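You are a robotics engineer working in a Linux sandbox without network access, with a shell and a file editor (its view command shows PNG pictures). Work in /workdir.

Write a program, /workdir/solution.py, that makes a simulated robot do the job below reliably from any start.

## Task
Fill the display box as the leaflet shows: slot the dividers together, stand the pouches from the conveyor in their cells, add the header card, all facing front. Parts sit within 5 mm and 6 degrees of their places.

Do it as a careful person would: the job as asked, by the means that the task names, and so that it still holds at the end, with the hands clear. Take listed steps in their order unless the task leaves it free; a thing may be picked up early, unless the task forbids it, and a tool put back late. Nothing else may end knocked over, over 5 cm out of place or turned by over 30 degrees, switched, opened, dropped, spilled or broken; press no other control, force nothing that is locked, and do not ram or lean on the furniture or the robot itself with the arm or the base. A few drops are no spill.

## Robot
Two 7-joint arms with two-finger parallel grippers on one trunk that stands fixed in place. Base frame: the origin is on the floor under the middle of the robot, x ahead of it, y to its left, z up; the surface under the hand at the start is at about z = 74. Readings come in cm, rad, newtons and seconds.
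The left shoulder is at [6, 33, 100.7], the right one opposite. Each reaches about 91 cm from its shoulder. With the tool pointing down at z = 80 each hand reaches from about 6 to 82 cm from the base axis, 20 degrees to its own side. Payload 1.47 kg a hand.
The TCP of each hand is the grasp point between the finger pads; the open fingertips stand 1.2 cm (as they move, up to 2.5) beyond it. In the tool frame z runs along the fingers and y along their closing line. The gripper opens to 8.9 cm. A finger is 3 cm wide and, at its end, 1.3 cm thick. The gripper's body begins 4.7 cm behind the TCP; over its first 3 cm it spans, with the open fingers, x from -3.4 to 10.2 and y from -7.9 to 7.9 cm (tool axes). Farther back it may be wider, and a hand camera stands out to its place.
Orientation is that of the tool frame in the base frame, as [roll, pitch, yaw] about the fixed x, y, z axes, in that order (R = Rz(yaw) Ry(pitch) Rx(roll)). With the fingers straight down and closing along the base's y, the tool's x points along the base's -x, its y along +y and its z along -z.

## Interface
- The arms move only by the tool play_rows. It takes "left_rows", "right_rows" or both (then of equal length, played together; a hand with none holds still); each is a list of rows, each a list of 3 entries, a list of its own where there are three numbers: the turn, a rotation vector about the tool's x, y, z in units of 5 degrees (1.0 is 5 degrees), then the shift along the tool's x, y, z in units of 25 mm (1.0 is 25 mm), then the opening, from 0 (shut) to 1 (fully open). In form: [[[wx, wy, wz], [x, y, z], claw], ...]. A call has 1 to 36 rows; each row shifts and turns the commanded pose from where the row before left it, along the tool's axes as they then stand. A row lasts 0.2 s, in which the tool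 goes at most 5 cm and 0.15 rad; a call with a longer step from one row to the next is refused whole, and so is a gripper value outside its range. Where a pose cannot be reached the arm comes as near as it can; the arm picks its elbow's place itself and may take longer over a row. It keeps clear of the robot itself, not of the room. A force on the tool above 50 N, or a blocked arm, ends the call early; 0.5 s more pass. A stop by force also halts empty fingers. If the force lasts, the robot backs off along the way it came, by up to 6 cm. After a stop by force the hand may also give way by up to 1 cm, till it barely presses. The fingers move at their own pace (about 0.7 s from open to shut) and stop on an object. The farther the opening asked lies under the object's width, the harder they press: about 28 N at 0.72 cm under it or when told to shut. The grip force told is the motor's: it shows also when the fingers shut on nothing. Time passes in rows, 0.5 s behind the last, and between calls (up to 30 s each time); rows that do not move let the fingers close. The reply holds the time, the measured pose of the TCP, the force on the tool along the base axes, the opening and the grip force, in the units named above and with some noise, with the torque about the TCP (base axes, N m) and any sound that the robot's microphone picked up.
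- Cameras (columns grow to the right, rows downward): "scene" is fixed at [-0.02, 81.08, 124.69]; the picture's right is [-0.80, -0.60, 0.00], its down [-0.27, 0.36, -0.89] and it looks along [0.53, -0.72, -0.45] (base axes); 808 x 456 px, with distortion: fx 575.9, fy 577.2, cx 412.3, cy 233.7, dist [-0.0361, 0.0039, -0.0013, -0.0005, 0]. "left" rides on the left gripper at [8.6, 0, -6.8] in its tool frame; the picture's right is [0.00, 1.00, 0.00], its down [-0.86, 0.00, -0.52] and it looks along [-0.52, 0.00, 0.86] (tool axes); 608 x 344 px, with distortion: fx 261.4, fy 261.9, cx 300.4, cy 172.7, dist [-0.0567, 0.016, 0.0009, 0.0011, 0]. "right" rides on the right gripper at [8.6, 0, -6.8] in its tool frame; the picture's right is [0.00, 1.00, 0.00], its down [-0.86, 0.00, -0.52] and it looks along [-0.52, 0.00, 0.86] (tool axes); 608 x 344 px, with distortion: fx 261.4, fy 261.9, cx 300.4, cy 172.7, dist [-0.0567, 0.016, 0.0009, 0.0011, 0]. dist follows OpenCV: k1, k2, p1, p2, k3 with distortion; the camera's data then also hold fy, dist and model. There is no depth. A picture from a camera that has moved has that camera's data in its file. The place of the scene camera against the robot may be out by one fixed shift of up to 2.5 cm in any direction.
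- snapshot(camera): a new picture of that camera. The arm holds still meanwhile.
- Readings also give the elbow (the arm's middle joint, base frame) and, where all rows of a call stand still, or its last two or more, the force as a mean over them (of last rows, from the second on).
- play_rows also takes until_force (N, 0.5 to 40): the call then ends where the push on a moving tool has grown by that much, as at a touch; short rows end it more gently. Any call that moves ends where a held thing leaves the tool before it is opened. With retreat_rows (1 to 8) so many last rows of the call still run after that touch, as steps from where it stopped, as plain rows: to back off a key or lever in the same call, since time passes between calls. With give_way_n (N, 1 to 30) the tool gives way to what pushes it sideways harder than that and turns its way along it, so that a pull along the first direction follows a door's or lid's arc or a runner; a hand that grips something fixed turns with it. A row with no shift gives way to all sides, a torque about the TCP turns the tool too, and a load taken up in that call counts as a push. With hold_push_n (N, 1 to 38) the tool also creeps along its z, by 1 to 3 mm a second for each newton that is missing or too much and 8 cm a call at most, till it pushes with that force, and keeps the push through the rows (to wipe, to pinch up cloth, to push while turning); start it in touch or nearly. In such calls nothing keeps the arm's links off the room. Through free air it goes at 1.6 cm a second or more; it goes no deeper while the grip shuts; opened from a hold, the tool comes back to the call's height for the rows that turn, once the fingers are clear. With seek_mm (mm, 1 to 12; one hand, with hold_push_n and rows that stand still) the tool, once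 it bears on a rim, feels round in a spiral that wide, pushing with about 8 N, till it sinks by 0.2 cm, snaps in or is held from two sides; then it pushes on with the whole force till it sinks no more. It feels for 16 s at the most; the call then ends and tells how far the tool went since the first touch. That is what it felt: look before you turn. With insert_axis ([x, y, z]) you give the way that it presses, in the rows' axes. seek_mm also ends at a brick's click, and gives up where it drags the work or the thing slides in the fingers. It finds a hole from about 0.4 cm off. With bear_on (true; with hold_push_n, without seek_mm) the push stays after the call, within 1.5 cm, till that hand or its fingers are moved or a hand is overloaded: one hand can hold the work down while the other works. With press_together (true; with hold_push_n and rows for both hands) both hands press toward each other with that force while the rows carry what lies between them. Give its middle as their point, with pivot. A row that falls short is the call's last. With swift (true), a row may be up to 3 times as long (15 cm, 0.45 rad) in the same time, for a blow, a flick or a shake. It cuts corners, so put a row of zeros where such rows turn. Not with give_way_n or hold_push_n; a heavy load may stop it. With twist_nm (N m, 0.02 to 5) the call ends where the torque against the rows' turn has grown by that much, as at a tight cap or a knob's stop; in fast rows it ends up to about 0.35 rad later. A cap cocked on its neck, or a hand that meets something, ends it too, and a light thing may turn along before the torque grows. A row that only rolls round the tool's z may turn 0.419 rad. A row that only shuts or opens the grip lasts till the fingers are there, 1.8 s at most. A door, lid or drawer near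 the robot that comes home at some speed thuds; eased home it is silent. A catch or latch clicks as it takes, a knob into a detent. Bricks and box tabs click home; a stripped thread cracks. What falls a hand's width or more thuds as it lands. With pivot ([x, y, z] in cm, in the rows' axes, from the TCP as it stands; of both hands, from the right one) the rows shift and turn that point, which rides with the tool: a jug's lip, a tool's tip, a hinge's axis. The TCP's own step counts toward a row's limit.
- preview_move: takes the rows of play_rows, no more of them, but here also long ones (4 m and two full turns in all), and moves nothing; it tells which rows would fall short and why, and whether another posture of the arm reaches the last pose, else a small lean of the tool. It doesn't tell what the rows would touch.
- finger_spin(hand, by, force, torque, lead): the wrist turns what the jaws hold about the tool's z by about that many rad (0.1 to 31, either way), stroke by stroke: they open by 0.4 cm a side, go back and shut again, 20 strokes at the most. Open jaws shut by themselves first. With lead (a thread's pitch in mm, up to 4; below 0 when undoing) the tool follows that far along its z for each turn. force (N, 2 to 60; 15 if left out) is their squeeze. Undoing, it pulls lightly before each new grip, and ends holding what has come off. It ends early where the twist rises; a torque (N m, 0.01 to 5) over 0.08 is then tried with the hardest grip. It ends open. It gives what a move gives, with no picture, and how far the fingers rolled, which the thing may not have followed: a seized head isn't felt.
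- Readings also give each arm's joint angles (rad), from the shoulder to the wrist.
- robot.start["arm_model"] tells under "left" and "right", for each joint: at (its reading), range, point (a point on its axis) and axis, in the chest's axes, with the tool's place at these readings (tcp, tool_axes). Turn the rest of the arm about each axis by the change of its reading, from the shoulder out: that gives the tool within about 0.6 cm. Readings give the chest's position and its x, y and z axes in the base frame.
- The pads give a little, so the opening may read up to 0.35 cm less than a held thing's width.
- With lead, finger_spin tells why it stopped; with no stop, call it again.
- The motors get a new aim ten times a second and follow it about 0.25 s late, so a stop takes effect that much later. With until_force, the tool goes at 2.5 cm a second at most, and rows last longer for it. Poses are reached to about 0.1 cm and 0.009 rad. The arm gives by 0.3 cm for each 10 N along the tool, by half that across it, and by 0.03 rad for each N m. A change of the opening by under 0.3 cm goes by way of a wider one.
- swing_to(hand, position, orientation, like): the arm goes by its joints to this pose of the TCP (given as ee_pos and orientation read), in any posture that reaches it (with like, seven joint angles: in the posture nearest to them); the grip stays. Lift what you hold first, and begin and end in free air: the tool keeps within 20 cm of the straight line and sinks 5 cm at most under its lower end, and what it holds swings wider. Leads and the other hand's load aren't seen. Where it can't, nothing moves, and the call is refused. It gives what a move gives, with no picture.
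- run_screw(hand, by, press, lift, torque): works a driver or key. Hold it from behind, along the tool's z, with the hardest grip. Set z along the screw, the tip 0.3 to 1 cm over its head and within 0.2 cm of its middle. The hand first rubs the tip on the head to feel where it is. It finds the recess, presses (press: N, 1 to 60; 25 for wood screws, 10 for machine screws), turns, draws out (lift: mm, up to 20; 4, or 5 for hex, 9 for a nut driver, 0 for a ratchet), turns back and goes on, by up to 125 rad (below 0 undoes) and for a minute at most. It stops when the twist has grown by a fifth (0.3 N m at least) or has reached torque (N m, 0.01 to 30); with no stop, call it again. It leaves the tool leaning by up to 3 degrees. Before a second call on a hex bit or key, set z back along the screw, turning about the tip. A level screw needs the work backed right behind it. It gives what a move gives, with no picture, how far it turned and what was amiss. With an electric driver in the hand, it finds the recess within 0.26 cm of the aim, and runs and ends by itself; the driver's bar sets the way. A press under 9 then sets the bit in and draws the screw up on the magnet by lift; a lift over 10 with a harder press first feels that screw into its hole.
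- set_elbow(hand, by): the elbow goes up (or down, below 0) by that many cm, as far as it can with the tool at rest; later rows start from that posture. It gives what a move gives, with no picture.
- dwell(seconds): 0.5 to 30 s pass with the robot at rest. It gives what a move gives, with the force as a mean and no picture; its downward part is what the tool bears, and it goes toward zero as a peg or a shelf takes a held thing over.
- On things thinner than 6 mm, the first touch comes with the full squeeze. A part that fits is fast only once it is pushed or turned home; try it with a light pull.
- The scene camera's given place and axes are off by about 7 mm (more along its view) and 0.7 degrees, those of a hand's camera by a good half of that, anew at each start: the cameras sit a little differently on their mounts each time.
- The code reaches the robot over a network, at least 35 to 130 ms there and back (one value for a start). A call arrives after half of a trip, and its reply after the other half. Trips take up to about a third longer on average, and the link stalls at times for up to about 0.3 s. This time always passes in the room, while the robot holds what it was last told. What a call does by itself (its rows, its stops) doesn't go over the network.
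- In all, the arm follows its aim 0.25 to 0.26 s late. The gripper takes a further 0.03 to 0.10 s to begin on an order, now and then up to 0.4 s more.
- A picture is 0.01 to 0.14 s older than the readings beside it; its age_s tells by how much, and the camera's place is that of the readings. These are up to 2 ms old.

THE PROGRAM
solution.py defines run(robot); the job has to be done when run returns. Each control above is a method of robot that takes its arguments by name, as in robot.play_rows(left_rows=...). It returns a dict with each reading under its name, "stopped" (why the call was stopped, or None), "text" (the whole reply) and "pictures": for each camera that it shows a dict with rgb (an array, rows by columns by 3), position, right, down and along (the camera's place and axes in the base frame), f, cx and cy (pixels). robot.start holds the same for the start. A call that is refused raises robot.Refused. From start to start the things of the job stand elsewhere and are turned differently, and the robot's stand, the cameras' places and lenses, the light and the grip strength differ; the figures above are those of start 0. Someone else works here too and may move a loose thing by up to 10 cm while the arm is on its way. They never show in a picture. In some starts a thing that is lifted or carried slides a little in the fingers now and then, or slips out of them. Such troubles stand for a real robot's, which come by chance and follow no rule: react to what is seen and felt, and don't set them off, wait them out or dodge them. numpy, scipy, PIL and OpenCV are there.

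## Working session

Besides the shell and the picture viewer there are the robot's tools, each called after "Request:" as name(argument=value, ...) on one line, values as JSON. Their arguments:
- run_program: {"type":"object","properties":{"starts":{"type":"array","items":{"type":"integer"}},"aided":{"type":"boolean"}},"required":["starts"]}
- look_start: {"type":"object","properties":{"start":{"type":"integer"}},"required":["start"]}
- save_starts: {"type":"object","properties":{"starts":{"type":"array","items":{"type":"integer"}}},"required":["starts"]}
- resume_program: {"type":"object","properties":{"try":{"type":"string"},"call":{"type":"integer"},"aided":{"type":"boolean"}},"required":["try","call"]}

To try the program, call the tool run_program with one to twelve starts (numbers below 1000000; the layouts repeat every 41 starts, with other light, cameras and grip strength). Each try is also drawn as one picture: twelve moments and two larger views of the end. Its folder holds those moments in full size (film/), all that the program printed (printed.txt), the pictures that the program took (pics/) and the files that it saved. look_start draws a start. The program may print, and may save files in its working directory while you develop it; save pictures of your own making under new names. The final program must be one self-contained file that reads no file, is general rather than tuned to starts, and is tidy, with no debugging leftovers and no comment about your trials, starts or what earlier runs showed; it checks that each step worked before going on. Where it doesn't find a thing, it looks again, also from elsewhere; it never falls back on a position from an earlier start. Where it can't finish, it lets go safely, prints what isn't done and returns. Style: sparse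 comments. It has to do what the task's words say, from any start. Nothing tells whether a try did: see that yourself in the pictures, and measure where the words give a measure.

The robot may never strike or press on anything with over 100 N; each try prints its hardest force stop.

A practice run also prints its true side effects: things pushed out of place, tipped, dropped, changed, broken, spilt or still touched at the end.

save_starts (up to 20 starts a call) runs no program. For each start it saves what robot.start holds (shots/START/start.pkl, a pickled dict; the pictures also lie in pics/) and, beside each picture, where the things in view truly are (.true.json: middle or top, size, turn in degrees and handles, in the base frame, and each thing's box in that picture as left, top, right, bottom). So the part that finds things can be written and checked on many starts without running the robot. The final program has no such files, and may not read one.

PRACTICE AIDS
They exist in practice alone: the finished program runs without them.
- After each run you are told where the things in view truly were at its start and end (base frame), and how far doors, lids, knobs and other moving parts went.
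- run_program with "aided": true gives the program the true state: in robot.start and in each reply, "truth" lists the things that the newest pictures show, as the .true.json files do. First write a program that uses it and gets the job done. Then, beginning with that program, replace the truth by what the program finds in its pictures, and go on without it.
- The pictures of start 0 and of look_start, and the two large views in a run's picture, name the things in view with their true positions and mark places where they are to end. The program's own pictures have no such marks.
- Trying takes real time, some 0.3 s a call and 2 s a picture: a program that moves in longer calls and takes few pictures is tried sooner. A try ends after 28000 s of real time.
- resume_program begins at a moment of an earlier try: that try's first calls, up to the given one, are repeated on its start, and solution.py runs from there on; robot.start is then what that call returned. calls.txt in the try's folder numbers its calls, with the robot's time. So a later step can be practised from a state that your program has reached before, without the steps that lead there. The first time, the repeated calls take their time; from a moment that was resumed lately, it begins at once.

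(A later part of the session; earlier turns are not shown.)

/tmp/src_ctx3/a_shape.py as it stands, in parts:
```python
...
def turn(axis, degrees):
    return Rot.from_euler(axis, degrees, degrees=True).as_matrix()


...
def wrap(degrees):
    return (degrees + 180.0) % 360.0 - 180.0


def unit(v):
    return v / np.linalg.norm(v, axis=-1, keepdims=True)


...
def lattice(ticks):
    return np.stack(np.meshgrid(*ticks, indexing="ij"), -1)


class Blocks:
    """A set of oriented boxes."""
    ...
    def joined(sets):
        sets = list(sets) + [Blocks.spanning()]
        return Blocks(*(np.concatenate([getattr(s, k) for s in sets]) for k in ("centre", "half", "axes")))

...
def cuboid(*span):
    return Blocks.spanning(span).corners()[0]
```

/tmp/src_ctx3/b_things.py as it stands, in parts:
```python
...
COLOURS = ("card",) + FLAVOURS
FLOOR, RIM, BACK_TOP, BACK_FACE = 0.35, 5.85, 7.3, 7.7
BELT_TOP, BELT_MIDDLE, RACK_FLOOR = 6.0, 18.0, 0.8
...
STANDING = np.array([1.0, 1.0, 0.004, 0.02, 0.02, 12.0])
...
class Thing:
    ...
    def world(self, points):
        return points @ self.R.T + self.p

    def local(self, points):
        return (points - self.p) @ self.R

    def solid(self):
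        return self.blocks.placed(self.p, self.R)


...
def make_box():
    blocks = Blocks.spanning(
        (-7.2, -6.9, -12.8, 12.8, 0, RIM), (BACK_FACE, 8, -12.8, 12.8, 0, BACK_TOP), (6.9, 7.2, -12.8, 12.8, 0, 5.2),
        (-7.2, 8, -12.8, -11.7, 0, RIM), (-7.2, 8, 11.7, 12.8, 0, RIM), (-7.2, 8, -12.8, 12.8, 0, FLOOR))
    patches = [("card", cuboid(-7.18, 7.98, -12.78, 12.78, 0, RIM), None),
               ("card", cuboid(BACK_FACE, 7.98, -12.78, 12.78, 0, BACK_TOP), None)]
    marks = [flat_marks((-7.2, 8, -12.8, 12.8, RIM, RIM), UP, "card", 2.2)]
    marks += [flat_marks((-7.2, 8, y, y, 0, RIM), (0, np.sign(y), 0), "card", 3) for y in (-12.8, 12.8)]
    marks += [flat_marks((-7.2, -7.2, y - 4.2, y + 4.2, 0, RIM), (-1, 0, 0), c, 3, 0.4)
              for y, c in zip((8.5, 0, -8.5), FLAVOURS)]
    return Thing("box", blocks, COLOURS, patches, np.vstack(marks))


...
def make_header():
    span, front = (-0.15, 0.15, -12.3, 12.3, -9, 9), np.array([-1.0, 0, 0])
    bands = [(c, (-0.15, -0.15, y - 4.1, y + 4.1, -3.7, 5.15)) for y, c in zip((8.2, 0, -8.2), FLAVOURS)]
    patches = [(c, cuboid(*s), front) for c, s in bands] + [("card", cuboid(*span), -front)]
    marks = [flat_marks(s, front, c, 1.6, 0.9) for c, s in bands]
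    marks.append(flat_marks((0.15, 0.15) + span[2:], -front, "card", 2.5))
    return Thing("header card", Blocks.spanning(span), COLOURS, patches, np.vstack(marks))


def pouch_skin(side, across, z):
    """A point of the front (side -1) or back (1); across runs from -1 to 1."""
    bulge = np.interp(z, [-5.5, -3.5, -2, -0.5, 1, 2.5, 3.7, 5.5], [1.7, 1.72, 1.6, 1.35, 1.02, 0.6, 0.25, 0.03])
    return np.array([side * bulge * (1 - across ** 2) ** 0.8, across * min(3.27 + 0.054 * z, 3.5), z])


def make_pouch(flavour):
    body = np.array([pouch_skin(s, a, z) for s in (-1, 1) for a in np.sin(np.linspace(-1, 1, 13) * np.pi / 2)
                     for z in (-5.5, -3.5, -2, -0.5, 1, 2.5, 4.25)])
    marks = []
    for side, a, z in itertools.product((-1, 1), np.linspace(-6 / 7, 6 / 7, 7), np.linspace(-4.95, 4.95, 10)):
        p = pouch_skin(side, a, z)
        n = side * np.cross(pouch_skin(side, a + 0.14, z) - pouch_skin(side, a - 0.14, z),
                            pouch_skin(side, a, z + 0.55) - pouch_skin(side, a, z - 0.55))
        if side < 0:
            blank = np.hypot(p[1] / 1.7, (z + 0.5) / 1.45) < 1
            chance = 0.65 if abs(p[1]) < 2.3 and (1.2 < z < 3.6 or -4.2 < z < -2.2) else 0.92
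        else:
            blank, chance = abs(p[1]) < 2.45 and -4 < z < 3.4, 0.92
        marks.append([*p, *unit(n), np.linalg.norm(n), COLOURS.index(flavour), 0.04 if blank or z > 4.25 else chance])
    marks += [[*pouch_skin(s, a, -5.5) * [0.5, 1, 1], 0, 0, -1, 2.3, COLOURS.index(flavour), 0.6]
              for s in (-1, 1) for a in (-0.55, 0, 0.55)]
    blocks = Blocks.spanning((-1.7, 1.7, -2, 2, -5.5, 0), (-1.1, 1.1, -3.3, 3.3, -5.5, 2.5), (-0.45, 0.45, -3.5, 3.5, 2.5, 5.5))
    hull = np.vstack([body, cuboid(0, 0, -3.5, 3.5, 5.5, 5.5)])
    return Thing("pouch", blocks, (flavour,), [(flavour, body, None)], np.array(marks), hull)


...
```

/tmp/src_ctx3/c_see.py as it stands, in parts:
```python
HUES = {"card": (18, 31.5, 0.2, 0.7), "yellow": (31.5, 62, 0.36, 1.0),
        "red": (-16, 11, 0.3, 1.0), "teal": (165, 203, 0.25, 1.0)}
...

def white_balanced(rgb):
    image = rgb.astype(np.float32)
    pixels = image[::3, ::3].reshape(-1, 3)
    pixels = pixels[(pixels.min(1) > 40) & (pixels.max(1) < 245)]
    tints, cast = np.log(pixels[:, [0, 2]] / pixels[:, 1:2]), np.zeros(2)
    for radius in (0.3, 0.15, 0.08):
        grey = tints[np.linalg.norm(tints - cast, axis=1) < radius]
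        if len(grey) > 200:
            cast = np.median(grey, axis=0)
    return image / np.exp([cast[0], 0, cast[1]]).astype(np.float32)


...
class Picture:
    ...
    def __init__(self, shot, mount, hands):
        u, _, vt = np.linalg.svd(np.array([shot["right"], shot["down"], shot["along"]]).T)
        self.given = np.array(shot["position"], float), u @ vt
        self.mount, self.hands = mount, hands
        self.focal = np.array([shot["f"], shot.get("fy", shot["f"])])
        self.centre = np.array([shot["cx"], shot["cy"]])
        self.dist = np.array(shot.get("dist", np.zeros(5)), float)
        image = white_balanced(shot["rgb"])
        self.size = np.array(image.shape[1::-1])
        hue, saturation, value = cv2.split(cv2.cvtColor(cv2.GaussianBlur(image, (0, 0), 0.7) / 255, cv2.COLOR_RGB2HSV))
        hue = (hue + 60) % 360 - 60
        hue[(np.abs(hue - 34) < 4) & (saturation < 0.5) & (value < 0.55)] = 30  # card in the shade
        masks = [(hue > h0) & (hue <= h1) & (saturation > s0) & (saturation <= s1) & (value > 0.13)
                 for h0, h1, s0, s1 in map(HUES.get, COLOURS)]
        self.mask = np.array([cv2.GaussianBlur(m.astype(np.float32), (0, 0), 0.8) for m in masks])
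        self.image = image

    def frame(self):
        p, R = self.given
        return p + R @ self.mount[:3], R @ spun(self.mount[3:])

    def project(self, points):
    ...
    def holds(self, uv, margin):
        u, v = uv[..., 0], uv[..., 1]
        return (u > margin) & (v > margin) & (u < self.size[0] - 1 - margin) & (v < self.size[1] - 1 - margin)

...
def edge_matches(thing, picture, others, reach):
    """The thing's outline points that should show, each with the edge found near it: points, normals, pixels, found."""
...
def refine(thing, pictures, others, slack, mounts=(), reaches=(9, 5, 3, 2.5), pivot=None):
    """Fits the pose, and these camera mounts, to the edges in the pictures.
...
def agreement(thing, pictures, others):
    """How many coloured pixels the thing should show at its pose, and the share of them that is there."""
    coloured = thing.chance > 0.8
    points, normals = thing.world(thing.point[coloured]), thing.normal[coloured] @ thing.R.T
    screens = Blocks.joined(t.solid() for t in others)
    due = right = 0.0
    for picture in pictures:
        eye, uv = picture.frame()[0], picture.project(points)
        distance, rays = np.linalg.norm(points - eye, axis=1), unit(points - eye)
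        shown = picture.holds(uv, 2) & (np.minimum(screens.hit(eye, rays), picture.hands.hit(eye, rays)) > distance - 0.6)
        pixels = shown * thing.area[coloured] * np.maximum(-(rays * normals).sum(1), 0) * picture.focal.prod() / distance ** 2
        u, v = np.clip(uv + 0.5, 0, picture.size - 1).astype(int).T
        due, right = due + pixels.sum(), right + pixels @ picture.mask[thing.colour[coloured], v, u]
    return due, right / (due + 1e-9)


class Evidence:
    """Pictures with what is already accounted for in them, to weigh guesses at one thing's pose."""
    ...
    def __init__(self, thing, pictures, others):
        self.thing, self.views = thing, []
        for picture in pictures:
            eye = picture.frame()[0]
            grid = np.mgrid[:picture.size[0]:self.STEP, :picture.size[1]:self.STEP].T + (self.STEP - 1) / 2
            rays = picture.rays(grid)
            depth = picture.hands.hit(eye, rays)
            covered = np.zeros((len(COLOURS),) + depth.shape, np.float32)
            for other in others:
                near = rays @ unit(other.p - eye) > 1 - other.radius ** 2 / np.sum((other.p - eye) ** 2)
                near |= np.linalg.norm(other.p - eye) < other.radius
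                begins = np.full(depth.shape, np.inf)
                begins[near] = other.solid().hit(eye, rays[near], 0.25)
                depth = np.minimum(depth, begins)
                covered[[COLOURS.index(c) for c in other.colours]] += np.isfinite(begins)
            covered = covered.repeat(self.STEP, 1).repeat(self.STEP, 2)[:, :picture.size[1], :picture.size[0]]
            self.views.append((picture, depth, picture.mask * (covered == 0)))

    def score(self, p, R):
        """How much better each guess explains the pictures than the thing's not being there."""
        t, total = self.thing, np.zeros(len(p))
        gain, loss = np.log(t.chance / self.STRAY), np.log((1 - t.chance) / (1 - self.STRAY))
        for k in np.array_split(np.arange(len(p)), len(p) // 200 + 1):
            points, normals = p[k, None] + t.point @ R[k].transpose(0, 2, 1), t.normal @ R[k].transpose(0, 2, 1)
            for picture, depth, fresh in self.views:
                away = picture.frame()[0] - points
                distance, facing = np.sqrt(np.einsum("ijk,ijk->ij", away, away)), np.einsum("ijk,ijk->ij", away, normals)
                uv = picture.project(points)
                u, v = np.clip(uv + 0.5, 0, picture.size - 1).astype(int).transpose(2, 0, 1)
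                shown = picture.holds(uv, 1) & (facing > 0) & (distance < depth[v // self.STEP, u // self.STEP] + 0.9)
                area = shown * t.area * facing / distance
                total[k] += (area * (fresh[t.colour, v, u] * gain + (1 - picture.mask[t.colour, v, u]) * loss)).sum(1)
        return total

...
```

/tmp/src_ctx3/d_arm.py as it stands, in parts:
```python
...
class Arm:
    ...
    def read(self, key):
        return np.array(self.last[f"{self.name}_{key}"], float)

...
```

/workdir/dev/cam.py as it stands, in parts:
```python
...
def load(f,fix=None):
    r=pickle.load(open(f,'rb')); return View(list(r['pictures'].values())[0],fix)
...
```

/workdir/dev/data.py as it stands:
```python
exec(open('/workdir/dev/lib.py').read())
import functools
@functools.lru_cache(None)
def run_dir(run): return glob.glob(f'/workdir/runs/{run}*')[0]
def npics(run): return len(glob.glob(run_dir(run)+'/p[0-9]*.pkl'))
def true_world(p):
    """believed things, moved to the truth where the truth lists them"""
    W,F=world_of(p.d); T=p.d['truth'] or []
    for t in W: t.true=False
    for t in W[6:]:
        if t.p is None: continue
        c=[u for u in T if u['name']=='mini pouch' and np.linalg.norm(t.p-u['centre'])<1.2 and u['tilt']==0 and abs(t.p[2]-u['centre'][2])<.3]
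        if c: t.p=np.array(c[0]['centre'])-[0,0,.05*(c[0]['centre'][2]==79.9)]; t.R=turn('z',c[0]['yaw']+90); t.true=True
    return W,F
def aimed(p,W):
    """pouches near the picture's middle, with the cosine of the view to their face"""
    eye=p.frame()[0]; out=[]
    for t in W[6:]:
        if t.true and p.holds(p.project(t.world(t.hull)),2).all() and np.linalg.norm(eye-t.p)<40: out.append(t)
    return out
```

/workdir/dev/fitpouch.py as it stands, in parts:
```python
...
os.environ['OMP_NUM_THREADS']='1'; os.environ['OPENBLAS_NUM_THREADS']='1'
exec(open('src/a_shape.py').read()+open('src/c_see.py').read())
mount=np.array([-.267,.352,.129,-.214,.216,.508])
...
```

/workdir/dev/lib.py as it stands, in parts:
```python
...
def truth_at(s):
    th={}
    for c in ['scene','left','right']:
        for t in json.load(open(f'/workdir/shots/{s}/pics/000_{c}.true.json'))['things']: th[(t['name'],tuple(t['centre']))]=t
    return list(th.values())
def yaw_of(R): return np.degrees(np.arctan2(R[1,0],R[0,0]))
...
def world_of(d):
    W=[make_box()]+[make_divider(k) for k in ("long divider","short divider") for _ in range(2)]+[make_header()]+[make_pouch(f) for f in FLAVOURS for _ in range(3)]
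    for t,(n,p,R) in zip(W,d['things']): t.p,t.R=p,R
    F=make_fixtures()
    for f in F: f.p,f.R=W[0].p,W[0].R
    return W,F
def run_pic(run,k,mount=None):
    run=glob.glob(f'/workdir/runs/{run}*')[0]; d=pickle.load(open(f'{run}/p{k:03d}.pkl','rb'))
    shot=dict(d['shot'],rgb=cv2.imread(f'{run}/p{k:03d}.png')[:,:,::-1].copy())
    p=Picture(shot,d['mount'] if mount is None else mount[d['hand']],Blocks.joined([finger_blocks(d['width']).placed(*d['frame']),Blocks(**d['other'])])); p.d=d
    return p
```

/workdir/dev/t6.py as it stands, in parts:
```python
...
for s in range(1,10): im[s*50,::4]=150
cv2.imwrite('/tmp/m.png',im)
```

```bash
cd /workdir && grep -v '^ *$' runs/013_start4/printed.txt | cut -c1-200 | sed -n 18,75p
```

```text
  56.0 c35 p16 find_delivered red pouch at [ 19.  -46.3  11.5] y-64 t0 ERR [-0.25  0.08  0.  ] dy0 T0 [2.6s]
  87.8 c37 p17 locate long divider at [-5.6 30.4  3.5] y-90 t0 ERR [-0.1   0.    0.05] dy-0 T0 doubt [0.02 0.05 0.75 0.15] [0.5s]
  99.6 c41 p18 take True left [90. -0. -0.] long divider at [-5.5 30.5  3.6] y-90 t1 ERR [-0.02  0.06 -0.05] dy-0 T0 w0.29  [0.2s]
 105.6 c43 p18 carry True long divider at [ 2.4 -0.1 10. ] y-90 t0 ERR [-0.06  0.05  0.03] dy-0 T0 w0.29 [0.2s]
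 116.2 c52 p19 lower 0.04 F[-2.9 -0.4  7.2] long divider at [ 2.5 -0.   3.1] y-90 t0 ERR [0.05 0.02 0.04] dy-0 T0 w0.29 [0.0s]
 123.8 c58 p19 lower -0.04 F[0.6 0.3 1.3]  [0.0s]
 127.9 c61 p20 locate long divider at [-0.1 30.6  3.5] y-90 t0 ERR [-0.11  0.13  0.05] dy-0 T0 doubt [0.02 0.03 0.69 0.15] [0.5s]
 134.9 c65 p21 take True left [90. -0. -1.] long divider at [-0.1 30.5  3.5] y-90 t1 ERR [ 0.04  0.11 -0.05] dy-0 T0 w0.29  [0.2s]
 140.2 c67 p21 carry True long divider at [-2.4 -0.1 10.2] y-90 t0 ERR [0.03 0.04 0.01] dy-0 T0 w0.29 [0.2s]
 150.0 c75 p22 lower 0.03 F[-0.5 -0.1  1.2] long divider at [-2.3  0.   3.1] y-90 t0 ERR [0.03 0.1  0.03] dy-0 T0 w0.29 [0.0s]
 158.4 c81 p22 lower -0.03 F[ 0.3 -0.3  1. ]  [0.0s]
 163.1 c84 p23 locate short divider at [ -3.1 -26.9   3.5] y-91 t3 ERR [-0.09  0.13 -0.05] dy-1 T0 doubt [0.06 0.01 1.45 0.57] [0.7s]
 170.5 c88 p24 take True left [90.  0.  1.] short divider at [ -2.9 -26.9   3.6] y-90 t1 ERR [ 0.04  0.13 -0.04] dy-0 T1 w0.29  [0.1s]
 177.7 c90 p24 carry True short divider at [-0.1  3.8 10. ] y-0 t0 ERR [-0.06 -0.05  0.01] dy-0 T0 w0.29 [0.2s]
 187.5 c98 p25 lower 0.02 F[-0.8  0.2  1.2] short divider at [0.  4.  3.1] y-0 t0 ERR [-0.09 -0.02 -0.08] dy-0 T0 w0.29 [0.0s]
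 195.2 c104 p25 lower -0.02 F[-0.5  0.2  1.2]  [0.0s]
 201.6 c107 p26 locate short divider at [  3.  -26.9   3.5] y-90 t1 ERR [-0.08  0.12 -0.05] dy-0 T0 doubt [0.07 0.03 1.56 0.34] [0.6s]
 212.9 c111 p27 take True left [270.   0.  -1.] short divider at [  3.  -27.    3.6] y-90 t1 ERR [-0.04  0.08 -0.05] dy-0 T1 w0.3  [0.2s]
 219.6 c113 p27 carry True short divider at [ 0.1 -4.  10.2] y-180 t0 ERR [ 0.03 -0.03  0.06] dy0 T0 w0.3 [0.1s]
 228.5 c120 p28 lower 0.06 F[-0.2  0.6  0.6] short divider at [ 0.  -3.9  3.2] y180 t0 ERR [ 0.04 -0.04 -0.04] dy-0 T0 w0.3 [0.0s]
 236.9 c126 p28 lower -0.02 F[ 0.6 -0.3  0.9]  [0.0s]
 245.3 c129 p29 locate red pouch at [17.8 18.5 11.5] y-83 t0 ERR [-0.16  0.03 -0.  ] dy1 T0 doubt [0.03 0.02 0.02 1.02] [0.6s]
 256.6 c133 p30 take True left [97. -0.  0.] red pouch at [17.9 18.5 11.5] y-83 t0 ERR [ 0.01  0.03 -0.  ] dy-0 T0 w0.26  [0.2s]
 261.9 c135 p30 carry True red pouch at [ 4.8 -7.9 12.8] y-90 t0 ERR [0.02 0.03 0.04] dy-0 T0 w0.26 [0.1s]
 270.1 c141 p31 lower -0.07 F[ 0.5  0.5 -0.2] red pouch at [ 4.7 -7.9  5.8] y-90 t0 ERR [ 0.15 -0.24 -0.12] dy-0 T1 w0.26 [0.0s]
 274.9 c146 p33 locate red pouch at [ 4.3 -7.5  5.8] y-90 t0 ERR [-0.14  0.07 -0.05] dy0 T0 doubt [0.02 0.02 0.02 0.62] [0.8s]
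 281.4 c150 p34 take True left [90.  0.  0.] red pouch at [ 4.3 -7.5  5.8] y-90 t0 ERR [-0.02  0.07 -0.05] dy-0 T0 w0.37  [0.2s]
 283.2 c151 p34 play left FAIL stopped in row 7 (left hand): the held thing left the tool; the commanded pose is now the measured one want [51.3   2.6  92.97 89.99  0.14  0.04] off [ 0.01 -0.01 -1.84 
 283.2 c151 p34 carry False red pouch at [ 4.3 -7.5 11. ] y-90 t0 ERR [0.13 0.24 5.13] dy-0 T0 w0.0 [0.0s]
 283.2 c151 p34 has_lost SLIP red pouch after 1.8 s, moved [ 0.01 -0.01  5.16] [0.0s]
 288.9 c156 p36 locate red pouch at [ 4.1 -7.6  5.8] y89 t0 ERR [-0.09  0.11 -0.05] dy179 T0 doubt [0.03 0.02 0.02 0.91] [0.8s]
 300.7 c160 p37 take True left [269.  -0.   0.] red pouch at [ 4.1 -7.6  5.8] y89 t0 ERR [-0.09  0.12 -0.05] dy-180 T2 w0.37  [0.2s]
 309.1 c162 p37 carry True red pouch at [ 4.7 -7.9 12.9] y-90 t0 ERR [ 0.05 -0.07 -0.11] dy180 T1 w0.37 [0.2s]
 317.2 c168 p38 lower 0.03 F[ 1.4 -0.7  1.1] red pouch at [ 4.7 -7.9  5.9] y-90 t0 ERR [-0.09  0.18 -0.02] dy180 T0 w0.37 [0.0s]
 322.1 c173 p40 locate red pouch at [ 4.6 -8.   5.8] y88 t0 ERR [-0.07  0.04 -0.05] dy-2 T0 doubt [0.02 0.01 0.02 0.71] [0.9s]
 333.2 c177 p41 take True left [269.   0.  -0.] red pouch at [ 4.7 -8.   5.8] y89 t0 ERR [-0.05  0.13 -0.05] dy-0 T0 w0.28  [0.2s]
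 341.5 c179 p41 carry True red pouch at [ 4.7 -7.9 12.8] y-90 t0 ERR [-0.04 -0.13  0.49] dy0 T0 w0.23 [0.1s]
 349.1 c185 p42 lower 0.48 F[-0.4  0.1  0.3] red pouch at [ 4.7 -7.9  6.3] y-90 t0 ERR [ 0.01 -0.28  0.43] dy-0 T0 w0.23 [0.0s]
 354.3 c190 p44 locate red pouch at [ 4.7 -7.6  5.8] y-90 t0 ERR [-0.05  0.04 -0.05] dy0 T0 doubt [0.02 0.02 0.02 0.76] [0.8s]
 357.9 c192 p45 locate teal pouch at [17.7 28.6 11.5] y-92 t0 ERR [-0.25  0.15 -0.  ] dy-1 T0 doubt [0.02 0.02 0.02 0.81] [0.6s]
 360.6 c194 p46 take False left [88. -0.  0.] teal pouch at [17.7 28.6 11.5] y-92 t0 ERR [-0.25  0.15 -0.  ] dy-1 T0 w3.45 ['teal pouch'] [0.1s]
 362.7 c196 p47 locate teal pouch at [17.7 28.6 11.5] y-93 t0 ERR [-0.24  0.11 -0.  ] dy-2 T0 doubt [0.02 0.02 0.02 0.78] [0.4s]
 364.7 c198 p48 take False left [87.  0. -0.] teal pouch at [17.7 28.6 11.5] y-93 t0 ERR [-0.24  0.11 -0.  ] dy-2 T0 w3.54 ['teal pouch'] [0.1s]
 367.3 c200 p49 locate teal pouch at [18.  28.6 11.5] y-91 t0 ERR [ 0.12  0.13 -0.  ] dy-0 T0 doubt [0.02 0.03 0.02 0.69] [0.4s]
 369.5 c202 p50 take False left [88.  0.  0.] teal pouch at [18.  28.6 11.5] y-91 t0 ERR [ 0.12  0.13 -0.  ] dy-0 T0 w3.51 ['teal pouch'] [0.1s]
 371.6 c204 p51 locate teal pouch at [18.  28.6 11.5] y-91 t0 ERR [ 0.14  0.12 -0.  ] dy0 T0 doubt [0.02 0.03 0.02 0.7 ] [0.4s]
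 374.4 c206 p52 take False left [89.  0. -0.] teal pouch at [18.  28.6 11.5] y-91 t0 ERR [ 0.14  0.12 -0.  ] dy0 T0 w3.54 ['teal pouch'] [0.1s]
 377.0 c208 p53 locate teal pouch at [18.  28.6 11.5] y-92 t0 ERR [ 0.12  0.14 -0.  ] dy-1 T0 doubt [0.02 0.03 0.02 0.57] [0.5s]
 380.0 c210 p54 take False left [87.  0. -0.] teal pouch at [18.  28.6 11.5] y-92 t0 ERR [ 0.12  0.14 -0.  ] dy-1 T0 w3.46 ['teal pouch'] [0.1s]
 383.2 c212 p55 locate teal pouch at [17.7 28.6 11.5] y-93 t0 ERR [-0.19  0.11 -0.  ] dy-2 T0 doubt [0.03 0.02 0.02 1.07] [0.5s]
 386.7 c214 p56 take False left [87. -0.  0.] teal pouch at [17.7 28.6 11.5] y-93 t0 ERR [-0.19  0.11 -0.  ] dy-2 T0 w3.54 ['teal pouch'] [0.1s]
 389.5 c216 p57 locate teal pouch at [17.7 28.6 11.5] y-92 t0 ERR [-0.23  0.09 -0.  ] dy-1 T0 doubt [0.03 0.02 0.02 1.04] [0.5s]
 393.2 c218 p58 take False left [88.  0.  0.] teal pouch at [17.7 28.6 11.5] y-92 t0 ERR [-0.23  0.09 -0.  ] dy-1 T0 w3.47 ['teal pouch'] [0.1s]
 396.3 c220 p59 locate teal pouch at [17.6 28.6 11.5] y-92 t0 ERR [-0.28  0.13 -0.  ] dy-1 T0 doubt [0.04 0.02 0.02 1.11] [0.6s]
 400.1 c222 p60 take False left [88. -0. -0.] teal pouch at [17.6 28.6 11.5] y-92 t0 ERR [-0.28  0.13 -0.  ] dy-1 T0 w3.52 ['teal pouch'] [0.2s]
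 402.6 c224 p61 locate teal pouch at [17.7 28.6 11.5] y-93 t0 ERR [-0.2   0.07 -0.  ] dy-2 T0 doubt [0.03 0.02 0.02 0.7 ] [0.4s]
 405.1 c226 p62 take False left [87.  0. -0.] teal pouch at [17.7 28.6 11.5] y-93 t0 ERR [-0.2   0.07 -0.  ] dy-2 T0 w3.44 ['teal pouch'] [0.1s]
 407.4 c228 p63 locate teal pouch at [17.7 28.6 11.5] y-92 t0 ERR [-0.18  0.16 -0.  ] dy-1 T0 doubt [0.03 0.02 0.02 0.91] [0.5s]
```

```bash
cd /workdir && python3 - <<'P'
import re
f='src/b_things.py'; s=open(f).read()
s=s.replace("FLOOR, RIM, BACK_TOP, BACK_FACE = 0.35, 5.85, 7.3, 7.7","FLOOR, RIM, BACK_TOP, BACK_FACE = 0.35, 5.95, 7.3, 7.7")
s=s.replace('cuboid(-7.18, 7.98, -12.78, 12.78, 0, RIM)','cuboid(-7.2, 8, -12.8, 12.8, 0, RIM)').replace('cuboid(BACK_FACE, 7.98, -12.78, 12.78, 0, BACK_TOP)','cuboid(BACK_FACE, 8, -12.8, 12.8, 0, BACK_TOP)')
s=s.replace("y + 4.1, -3.7, 5.15))","y + 4.1, -3.4, 5.28))")
s=s.replace("""    bulge = np.interp(z, [-5.5, -3.5, -2, -0.5, 1, 2.5, 3.7, 5.5], [1.7, 1.72, 1.6, 1.35, 1.02, 0.6, 0.25, 0.03])
    return np.array([side * bulge * (1 - across ** 2) ** 0.8, across * min(3.27 + 0.054 * z, 3.5), z])""",
"""    bulge = np.interp(z, [-5.5, -3.5, -1.5, 0.5, 2.5, 4.25], [1.73, 1.65, 1.5, 1.12, 0.45, 0.03])
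    return np.array([side * bulge * (1 - across ** 2) ** 0.72, across * min(3.28 + 0.054 * z, 3.5), z])""")
s=s.replace("for z in (-5.5, -3.5, -2, -0.5, 1, 2.5, 4.25)])","for z in (-5.5, -3.5, -1.5, 0.5, 2.5, 4.25)])")
open(f,'w').write(s)
P
cat > dev/est.py <<'P'
# est.py runs...: recalibrate with the current model, then fit each true pouch from the pictures in which it shows
exec(open('/workdir/dev/data.py').read())
def recal(run):
    W17=run_pic(run,17).d; m={'left':np.zeros(6),'right':np.zeros(6)}; P=[]
    for k in range(1,17):
        p=run_pic(run,k,m); W,F=world_of(W17)
        if np.linalg.norm((p.d['frame'][0]-W[0].p)[:2])<12 and p.d['frame'][0][2]<99: P.append(p)
    W,F=world_of(W17); s=refine(W[0],P,[],[1,1,.003,.003,.003,2],mounts=[m['left'],m['right']],reaches=(14,8,4,2.5,2.5))
    T0=truth_at(int(run.split('start')[1])%41); b=[u['centre'] for u in T0 if u['name']=='display box'][0]
    return m,W[0],W[0].p+[.4,0,3.7]-b,s,len(P)
if __name__=='__main__' and sys.argv[0].endswith('est.py'):
  rows=[]
  for run in sys.argv[1:]:
    m,box,err,s,n=recal(run); print(run,n,round(s,2),err,m['left'],m['right'])
    for k in range(17,npics(run)+1):
        p=run_pic(run,k,m); W,F=true_world(p); W[0].p,W[0].R=box.p,box.R
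        for t in aimed(p,W):
            p0,R0=t.p.copy(),t.R.copy(); e=t.local(p.frame()[0]); d=np.linalg.norm(e)
            if p.d['width']<2 or d>32: continue
            O=[u for u in W+F if u is not t and u.p is not None]; due,sh=agreement(t,[p],O)
            t.p=p0+[.15,-.15,0]; sh2=refine(t,[p],O,STANDING); view=unit(e*[1,1,0]); er=(t.p-p0)@R0
            rows.append([d,*unit(e),er@view,er@np.cross(UP,view),wrap(yaw_of(t.R)-yaw_of(R0)),sh,due,sh2,p0[2]>82,*t.doubt[[0,1,5]]]); t.p,t.R=p0,R0
  A=np.array(rows); np.save('/tmp/est.npy',A)
  for belt in (1,0):
    for name,mk in(('front',A[:,1]<-.35),('back',A[:,1]>.35),('edge',abs(A[:,1])<.2)):
        B=A[mk&(A[:,10]==belt)&(A[:,8]>300)]
        if len(B): print('belt' if belt else 'box ',name,len(B),'toward %.2f±%.2f side %.2f±%.2f yaw ±%.1f'%(B[:,4].mean(),B[:,4].std(),B[:,5].mean(),B[:,5].std(),np.sqrt((B[:,6]**2).mean())),'share',np.percentile(B[:,7],[0,10,50]),'edges',np.percentile(B[:,9],[0,10,50]))
P
python3 dev/est.py 013_start0 013_start4 013_start6 013_start7
```

```text
013_start0 10 0.92 [-0.02  0.06  0.  ] [-0.26  0.41  0.09 -0.18  0.16  0.58] [-0.62  0.03  0.89  0.03 -0.1   0.09]
013_start4 10 0.92 [-0.02  0.06  0.  ] [-0.4  -0.02  0.63  0.23  0.13  0.09] [ 0.05  0.25  0.02 -0.02  0.02  0.03]
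013_start6 10 1.0 [0.01 0.02 0.  ] [0.06 0.36 0.81 0.24 0.06 0.35] [ 0.08  0.11  1.19 -0.11  0.51  0.33]
013_start7 10 0.92 [-0.05 -0.01  0.  ] [0.37 0.37 0.   0.16 0.48 0.08] [-0.32  0.21 -0.07 -0.11 -0.24 -0.2 ]
belt front 90 toward 0.11±0.07 side -0.02±0.06 yaw ±1.1 share [0.95 0.96 0.98] edges [0.8  0.91 0.98]
belt back 33 toward 0.05±0.08 side -0.04±0.06 yaw ±0.6 share [0.78 0.8  0.95] edges [0.61 0.64 0.83]
belt edge 80 toward 0.51±0.80 side -0.02±0.25 yaw ±6.5 share [0.05 0.1  0.38] edges [0.14 0.18 0.3 ]
box  front 43 toward 0.08±0.11 side 0.01±0.05 yaw ±0.4 share [0.72 0.85 0.95] edges [0.7  0.73 0.94]
box  back 32 toward 0.04±0.11 side -0.02±0.06 yaw ±1.2 share [0.67 0.75 0.84] edges [0.37 0.5  0.72]
box  edge 40 toward 0.88±0.57 side -0.04±0.39 yaw ±11.8 share [0.25 0.32 0.49] edges [0.22 0.28 0.36]
```

```bash
cd /workdir && cat > dev/t9.py <<'P'
# t9.py size scale run:k ...  crops round the nearest true pouch: model outline magenta, found edges green
exec(open('/workdir/dev/est.py').read())
ims=[]; N,S=int(sys.argv[1]),float(sys.argv[2]); C={}
for a in sys.argv[3:]:
    run,k=a.split(':'); k=int(k)
    if run not in C: C[run]=recal(run)
    p=run_pic(run,k,C[run][0]); W,F=true_world(p); c=[t for t in W[6:] if t.true and p.holds(p.project(t.p),2)]
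    if not c: continue
    t=min(c,key=lambda t:np.linalg.norm(t.p-p.frame()[0])); l,n,tg,f=edge_matches(t,p,[u for u in W+F if u is not t and u.p is not None],3)
    u0=p.project(t.p)-N/2; u0=np.clip(u0,0,p.size-N).astype(int)
    im=cv2.resize(np.clip(p.image[u0[1]:u0[1]+N,u0[0]:u0[0]+N,::-1],0,255).astype(np.uint8),None,fx=S,fy=S,interpolation=cv2.INTER_CUBIC)
    for a,b,ok in zip(p.project(t.world(l)),tg,f):
        cv2.circle(im,tuple(((a-u0+.5)*S).astype(int).tolist()),1,(255,0,255),-1)
        if ok: cv2.circle(im,tuple(((b-u0+.5)*S).astype(int).tolist()),1,(0,255,0),-1)
    ims.append(im)
ims+=[ims[0]*0]*(-len(ims)%3); cv2.imwrite('/tmp/m.png',np.vstack([np.hstack(ims[i:i+3]) for i in range(0,len(ims),3)]))
P
python3 dev/t9.py 160 3 013_start4:30 013_start4:46 013_start4:34 013_start4:32 013_start4:33 013_start4:45
```

```text
(no output)
```

View /tmp/m.png

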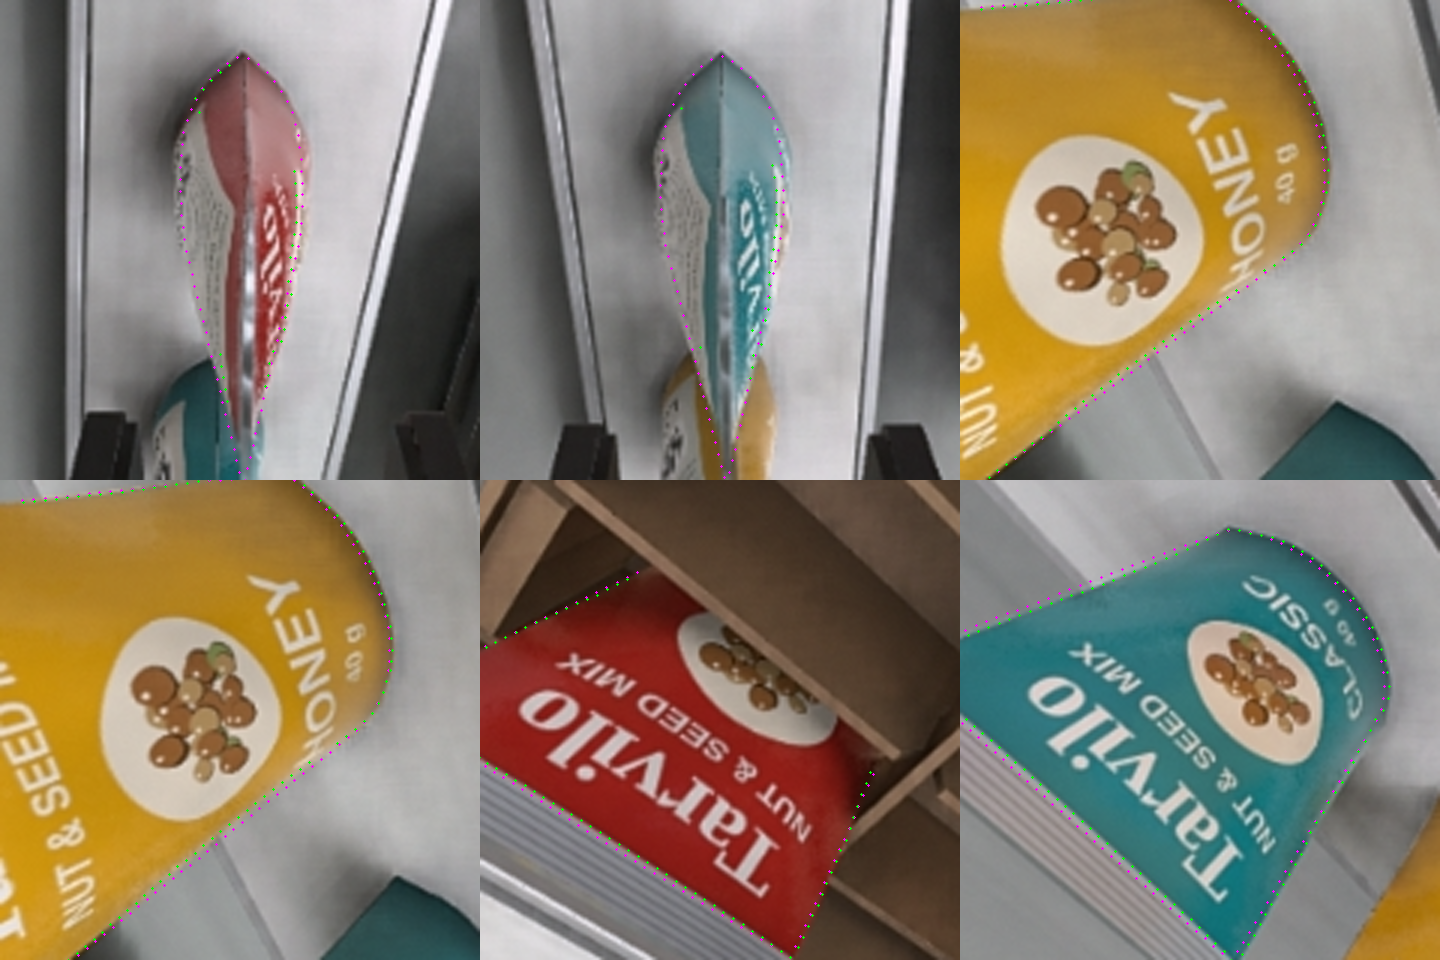

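```bash
cd /workdir && cat > dev/t10.py <<'P'
exec(open('/workdir/dev/est.py').read())
rows=[]
for run in sys.argv[1:]:
    m,box,*_=recal(run)
    for k in range(17,npics(run)+1):
        p=run_pic(run,k,m); W,F=true_world(p); W[0].p,W[0].R=box.p,box.R; eye=p.frame()[0]
        hsv=cv2.cvtColor(cv2.GaussianBlur(p.image,(0,0),.7)/255,cv2.COLOR_RGB2HSV); hsv[...,0]=(hsv[...,0]+60)%360-60
        for t in W[6:]:
            if not t.true or np.linalg.norm(t.p-eye)>30: continue
            c=t.chance>.8; P=t.world(t.point[c]); N=t.normal[c]@t.R.T; uv=p.project(P); r=unit(P-eye); cs=-(r*N).sum(1)
            S=Blocks.joined([p.hands]+[u.solid() for u in W+F if u is not t and u.p is not None]); ok=p.holds(uv,2)&(S.hit(eye,r)>np.linalg.norm(P-eye,axis=1)-.6)&(cs>.1)
            u,v=(uv[ok]+.5).astype(int).T
            rows+=[[*h,c_,FLAVOURS.index(t.colours[0])] for h,c_ in zip(hsv[v,u],cs[ok])]
A=np.array(rows)
for f in range(3):
    for lo,hi in((.1,.2),(.2,.3),(.3,.4),(.4,.55),(.55,1)):
        B=A[(A[:,4]==f)&(A[:,3]>lo)&(A[:,3]<=hi)]; print(FLAVOURS[f],lo,len(B),'hue',np.percentile(B[:,0],[10,25,50,90]).round(),'sat',np.percentile(B[:,1],[10,25,50,75]))
P
python3 dev/t10.py 013_start4 013_start6 013_start7; grep -il "moved\b" runs/00[89]*/*.txt | head
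```

```text
teal 0.1 1252 hue [173. 183. 187. 196.] sat [0.09 0.14 0.19 0.24]
teal 0.2 528 hue [176. 183. 186. 191.] sat [0.16 0.19 0.28 0.35]
teal 0.3 385 hue [144. 183. 186. 189.] sat [0.17 0.31 0.39 0.47]
teal 0.4 612 hue [179. 184. 186. 188.] sat [0.36 0.44 0.52 0.59]
teal 0.55 2018 hue [183. 184. 186. 187.] sat [0.5  0.58 0.68 0.79]
yellow 0.1 573 hue [30. 32. 34. 39.] sat [0.11 0.24 0.36 0.49]
yellow 0.2 387 hue [30. 33. 35. 38.] sat [0.24 0.38 0.47 0.62]
yellow 0.3 284 hue [31. 35. 36. 40.] sat [0.43 0.51 0.58 0.67]
yellow 0.4 597 hue [33. 36. 37. 40.] sat [0.56 0.62 0.68 0.8 ]
yellow 0.55 1503 hue [36. 38. 39. 42.] sat [0.69 0.74 0.82 0.91]
red 0.1 936 hue [-5. -1.  2. 16.] sat [0.12 0.21 0.3  0.5 ]
red 0.2 455 hue [-2. -0.  2. 15.] sat [0.24 0.31 0.49 0.65]
red 0.3 412 hue [-0.  0.  2. 11.] sat [0.33 0.38 0.53 0.7 ]
red 0.4 508 hue [0. 1. 1. 8.] sat [0.41 0.52 0.59 0.72]
red 0.55 1270 hue [1. 1. 2. 4.] sat [0.58 0.64 0.76 0.81]
```

```bash
cd /workdir && cat > dev/moved.py <<'P'
# moved.py runs: things outside the box that the truth shows away from where they started
exec(open('/workdir/dev/data.py').read())
for d in sorted(sum([glob.glob(f'/workdir/runs/{r}*') for r in sys.argv[1:]],[])):
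    T0=truth_at(int(d.split('start')[1])%41); b=[u['centre'] for u in T0 if u['name']=='display box'][0]; seen=[(u['name'],u['centre']) for u in T0]
    for f in sorted(glob.glob(d+'/p[0-9]*.pkl')):
        D=pickle.load(open(f,'rb'))
        for u in D['truth'] or []:
            c=np.array(u['centre'])
            if D['width']>1 and not (abs(c-b)[0]<8.5 and abs(c-b)[1]<13 and u['name']!='display box') and all(n!=u['name'] or np.linalg.norm(c-s)>.6 for n,s in seen):
                seen.append((u['name'],c)); print(d[-11:],f[-8:-4],u['name'],(c-b+[.4,0,3.7]).round(1),u['yaw'],u['tilt'])
P
python3 dev/moved.py 012 013; ls runs/009_start4 | head -20; tail -c 1500 runs/009_start4/printed.txt | head -20
```

```text
/012_start4 p001 display leaflet [40.4 -4.2 22.3] -92.0 0
/012_start4 p010 nut pouch [ -23.2 -102.5   18.8] -87.0 0
/013_start0 p028 short divider strip [ -0.6 -17.9   0.1] 3.0 90
/013_start4 p001 display leaflet [40.4 -4.2 22.3] -92.0 0
/013_start4 p010 nut pouch [ -23.2 -102.5   18.8] -87.0 0
/013_start6 p001 display leaflet [40.4 -5.  22.3] -90.0 0
/013_start7 p119 mini pouch [  6.8 -25.5   2.7] -70.0 79
calls.txt
film
film.png
pics
printed.txt
solution.py
                                                                                                                                                                                                                                                                                                                                                                                                                                                                                                                                                                                                                                                                                                                                                                                                                                                                                                                                                                                                                                                                                                                                                                                                                                                            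                                                                                                                                                                                                                                                                                               
```

```bash
cd /workdir && python3 - <<'P'
f='src/c_see.py'; s=open(f).read()
s=s.replace('''        masks = [(hue > h0) & (hue <= h1) & (saturation > s0) & (saturation <= s1) & (value > 0.13)
                 for h0, h1, s0, s1 in map(HUES.get, COLOURS)]
        self.mask = np.array([cv2.GaussianBlur(m.astype(np.float32), (0, 0), 0.8) for m in masks])
        self.image = image
''','''        masks = [(hue > h0 - wider) & (hue <= h1 + wider) & (saturation > s0 * paler) & (saturation <= s1) & (value > 0.13)
                 for wider, paler in ((0, 1), (3, 0.45)) for h0, h1, s0, s1 in map(HUES.get, COLOURS)]
        # The second half of the masks is for faces seen so obliquely that their sheen pales them.
        self.mask = np.array([cv2.GaussianBlur(m.astype(np.float32), (0, 0), 0.8) for m in masks])
        self.image = image
''')
s=s.replace('''def white_balanced(rgb):''','''def mask_index(colour, cosine):
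    return colour + len(COLOURS) * ((cosine < 0.42) & (colour > 0))


def white_balanced(rgb):''')
s=s.replace('''        pixels = shown * thing.area[coloured] * np.maximum(-(rays * normals).sum(1), 0) * picture.focal.prod() / distance ** 2
''','''        cosine = -(rays * normals).sum(1)
        pixels = shown * (cosine > 0.12) * cosine * thing.area[coloured] * picture.focal.prod() / distance ** 2
''')
s=s.replace("picture.mask[thing.colour[coloured], v, u]","picture.mask[mask_index(thing.colour[coloured], cosine), v, u]")
s=s.replace('''            self.views.append((picture, depth, picture.mask * (covered == 0)))''','''            self.views.append((picture, depth, picture.mask * np.tile(covered == 0, (2, 1, 1))))''')
s=s.replace('''                distance, facing = np.sqrt(np.einsum("ijk,ijk->ij", away, away)), np.einsum("ijk,ijk->ij", away, normals)
''','''                distance = np.sqrt(np.einsum("ijk,ijk->ij", away, away))
                cosine = np.einsum("ijk,ijk->ij", away, normals) / distance
''')
s=s.replace('''(facing > 0) & (distance < depth[v // self.STEP, u // self.STEP] + 0.9)
                area = shown * t.area * facing / distance
                total[k] += (area * (fresh[t.colour, v, u] * gain + (1 - picture.mask[t.colour, v, u]) * loss)).sum(1)''','''(cosine > 0) & (distance < depth[v // self.STEP, u // self.STEP] + 0.9)
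                at = mask_index(t.colour, cosine), v, u
                total[k] += (shown * t.area * cosine * (fresh[at] * gain + (1 - picture.mask[at]) * loss)).sum(1)''')
open(f,'w').write(s)
P
cat > dev/t11.py <<'P'
# edge-on check: agreement and best shift; front/back margins
exec(open('/workdir/dev/est.py').read())
G=lattice([np.arange(-3,3.1,.75)]*2+[[0]]).reshape(-1,3); FB=[]
for run in sys.argv[1:]:
    m,box,*_=recal(run); out=[]
    for k in range(17,npics(run)+1):
        p=run_pic(run,k,m); W,F=true_world(p); W[0].p,W[0].R=box.p,box.R; eye=p.frame()[0]
        for t in W[6:]:
            if not t.true or np.linalg.norm(t.p-eye)>32 or p.d['width']<1: continue
            O=[u for u in W+F if u is not t and u.p is not None]; e=unit(t.local(eye)); due,sh=agreement(t,[p],O)
            if due<300: continue
            E=Evidence(t,[p],O); s=E.score(np.array([t.p]*2),np.array([t.R,t.R@turn('z',180)])); FB.append([*s,e[0],due,sh,t.p[2]>82,k])
            if np.linalg.norm((t.p-p.d['frame'][0])[:2])<1:
                s=E.score(t.p+G@t.R.T,np.tile(t.R,(len(G),1,1))); out.append(f'{t.name[0]}{"B" if t.p[2]>82 else "x"} {sh:.2f} {G[s.argmax()][:2]} {s.max():.0f}/{s[len(G)//2]:.0f}/{s[np.abs(G).max(1)>1.2].max():.0f}')
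    print(run,' | '.join(out))
A=np.array(FB); d=A[:,0]-A[:,1]
for belt in(1,0):
  for n,mk in(('front',A[:,2]<-.3),('back',A[:,2]>.3),('edge',abs(A[:,2])<=.3)):
    mk=mk&(A[:,5]==belt); print(belt,n,mk.sum(),'margin',np.percentile(d[mk],[0,5,25,50]),'share',np.percentile(A[mk,4],[0,5,25,50]))
P
python3 dev/t11.py 013_start4 013_start6 013_start7
```

```text
013_start4 rB 0.92 [0. 0.] 18/18/14 | rx 0.72 [ 0.   -0.75] -5/-6/-5 | rx 0.65 [ 0.   -0.75] -5/-6/-5 | rx 0.72 [0.   0.75] -4/-6/-5 | rx 0.77 [ 0.   -0.75] -4/-4/-4 | rx 0.57 [0.  1.5] -5/-7/-5 | rx 0.70 [0.  1.5] -5/-6/-5 | rx 0.71 [ 0.   -0.75] -3/-4/-4 | tB 0.94 [0.   0.75] 19/18/16 | tB 0.94 [0.   0.75] 19/19/15 | tB 0.94 [0.   0.75] 19/17/14 | tB 0.93 [0. 0.] 17/17/10 | tB 0.93 [0.   0.75] 18/17/13 | tB 0.96 [0.   0.75] 20/19/16 | tB 0.95 [0.   0.75] 19/19/17 | tB 0.96 [0.   0.75] 20/19/16 | tB 0.94 [0.   0.75] 19/18/16 | tB 0.94 [0.   0.75] 19/18/16
013_start6 rB 0.92 [0. 0.] 18/18/15 | rB 0.93 [0. 0.] 18/18/15 | rB 0.92 [0. 0.] 18/18/15 | rB 0.93 [0. 0.] 18/18/14 | rB 0.93 [0. 0.] 19/19/14 | rB 0.91 [0. 0.] 18/18/15 | rB 0.81 [0. 0.] 16/16/15 | rx 0.88 [ 0.   -0.75] -2/-2/-4 | tB 0.96 [0. 0.] 22/22/19 | tx 0.56 [0. 0.] -5/-5/-8 | tx 0.56 [0.   0.75] -5/-7/-6 | yx 0.76 [ 0.  -1.5] -1/-2/-1 | yx 0.93 [ 0. -3.] -0/-1/-0 | tB 0.88 [0. 0.] 12/12/6 | tB 0.86 [0. 0.] 13/13/6 | tB 0.89 [0. 0.] 13/13/7 | tB 0.88 [0. 0.] 12/12/6 | tB 0.91 [0. 0.] 12/12/5 | tB 0.87 [0. 0.] 12/12/6 | tB 0.87 [0.   0.75] 13/12/6 | tB 0.87 [0. 0.] 13/13/7 | tB 0.93 [0. 0.] 13/13/5 | tB 0.88 [0. 0.] 14/14/6
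013_start7 rB 0.87 [ 0.   -0.75] 16/13/11 | rB 0.81 [0. 0.] 19/19/16 | rx 0.83 [ 0.   -0.75] -2/-3/-2 | rx 0.71 [0. 0.] -3/-3/-6 | rx 0.57 [0.   0.75] -5/-6/-7 | tB 0.98 [0. 0.] 21/21/16 | tB 0.92 [0. 0.] 21/21/17 | tx 0.49 [ 0.  -1.5] -6/-9/-6 | tx 0.57 [-0.75 -1.5 ] -6/-8/-6 | tx 0.70 [0.   0.75] -6/-7/-6 | yB 0.87 [0.   0.75] 19/18/15 | yB 0.86 [0.   0.75] 18/18/15 | yB 0.86 [0. 0.] 19/19/17 | yB 0.78 [0. 0.] 18/18/16 | yx 0.79 [ 0.75 -3.  ] -0/-1/-0 | yx 0.84 [ 0. -3.] -0/-1/-0 | yx 0.95 [ 0. -3.] -0/-1/-0 | yx 0.92 [ 0. -3.] -0/-1/-0 | yx 0.80 [ 0. -3.] -0/-1/-0 | yx 0.71 [ 0.   -2.25] -1/-2/-1 | yx 0.90 [ 0. -3.] -0/-1/-0 | tB 0.98 [0. 0.] 20/20/15 | tx 0.49 [0.   0.75] -5/-7/-5 | rB 0.85 [ 0.   -0.75] 17/16/10 | rx 0.61 [0.   0.75] -5/-7/-5 | rx 0.81 [ 0.   -0.75] -2/-3/-4 | yB 0.89 [0.   0.75] 20/18/17 | yx 0.91 [ 0. -3.] -0/-1/-0 | yx 0.93 [0. 3.] -0/-1/-0 | tB 0.97 [0. 0.] 20/20/13 | tB 0.97 [0. 0.] 19/19/12 | tB 0.99 [0. 0.] 21/21/14 | tB 0.96 [0. 0.] 21/21/15 | tB 0.98 [0. 0.] 20/20/14 | tB 0.99 [0. 0.] 20/20/15 | tB 0.97 [0. 0.] 19/19/13 | tB 0.96 [0. 0.] 21/21/17
1 front 211 margin [-5.65 -3.12  9.22 15.35] share [0.85 0.97 0.99 1.  ]
1 back 42 margin [ 0.76  2.36 11.29 23.26] share [0.9  0.92 0.97 0.99]
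1 edge 103 margin [-0.1   0.76  6.71  9.01] share [0.06 0.81 0.92 0.96]
0 front 57 margin [-5.69 -5.45 -4.04 -2.75] share [0.73 0.81 0.93 0.96]
0 back 48 margin [ 2.37  3.6   6.62 13.09] share [0.63 0.7  0.8  0.84]
0 edge 87 margin [-2.8  -1.98  1.06  2.19] share [0.45 0.53 0.71 0.81]
```

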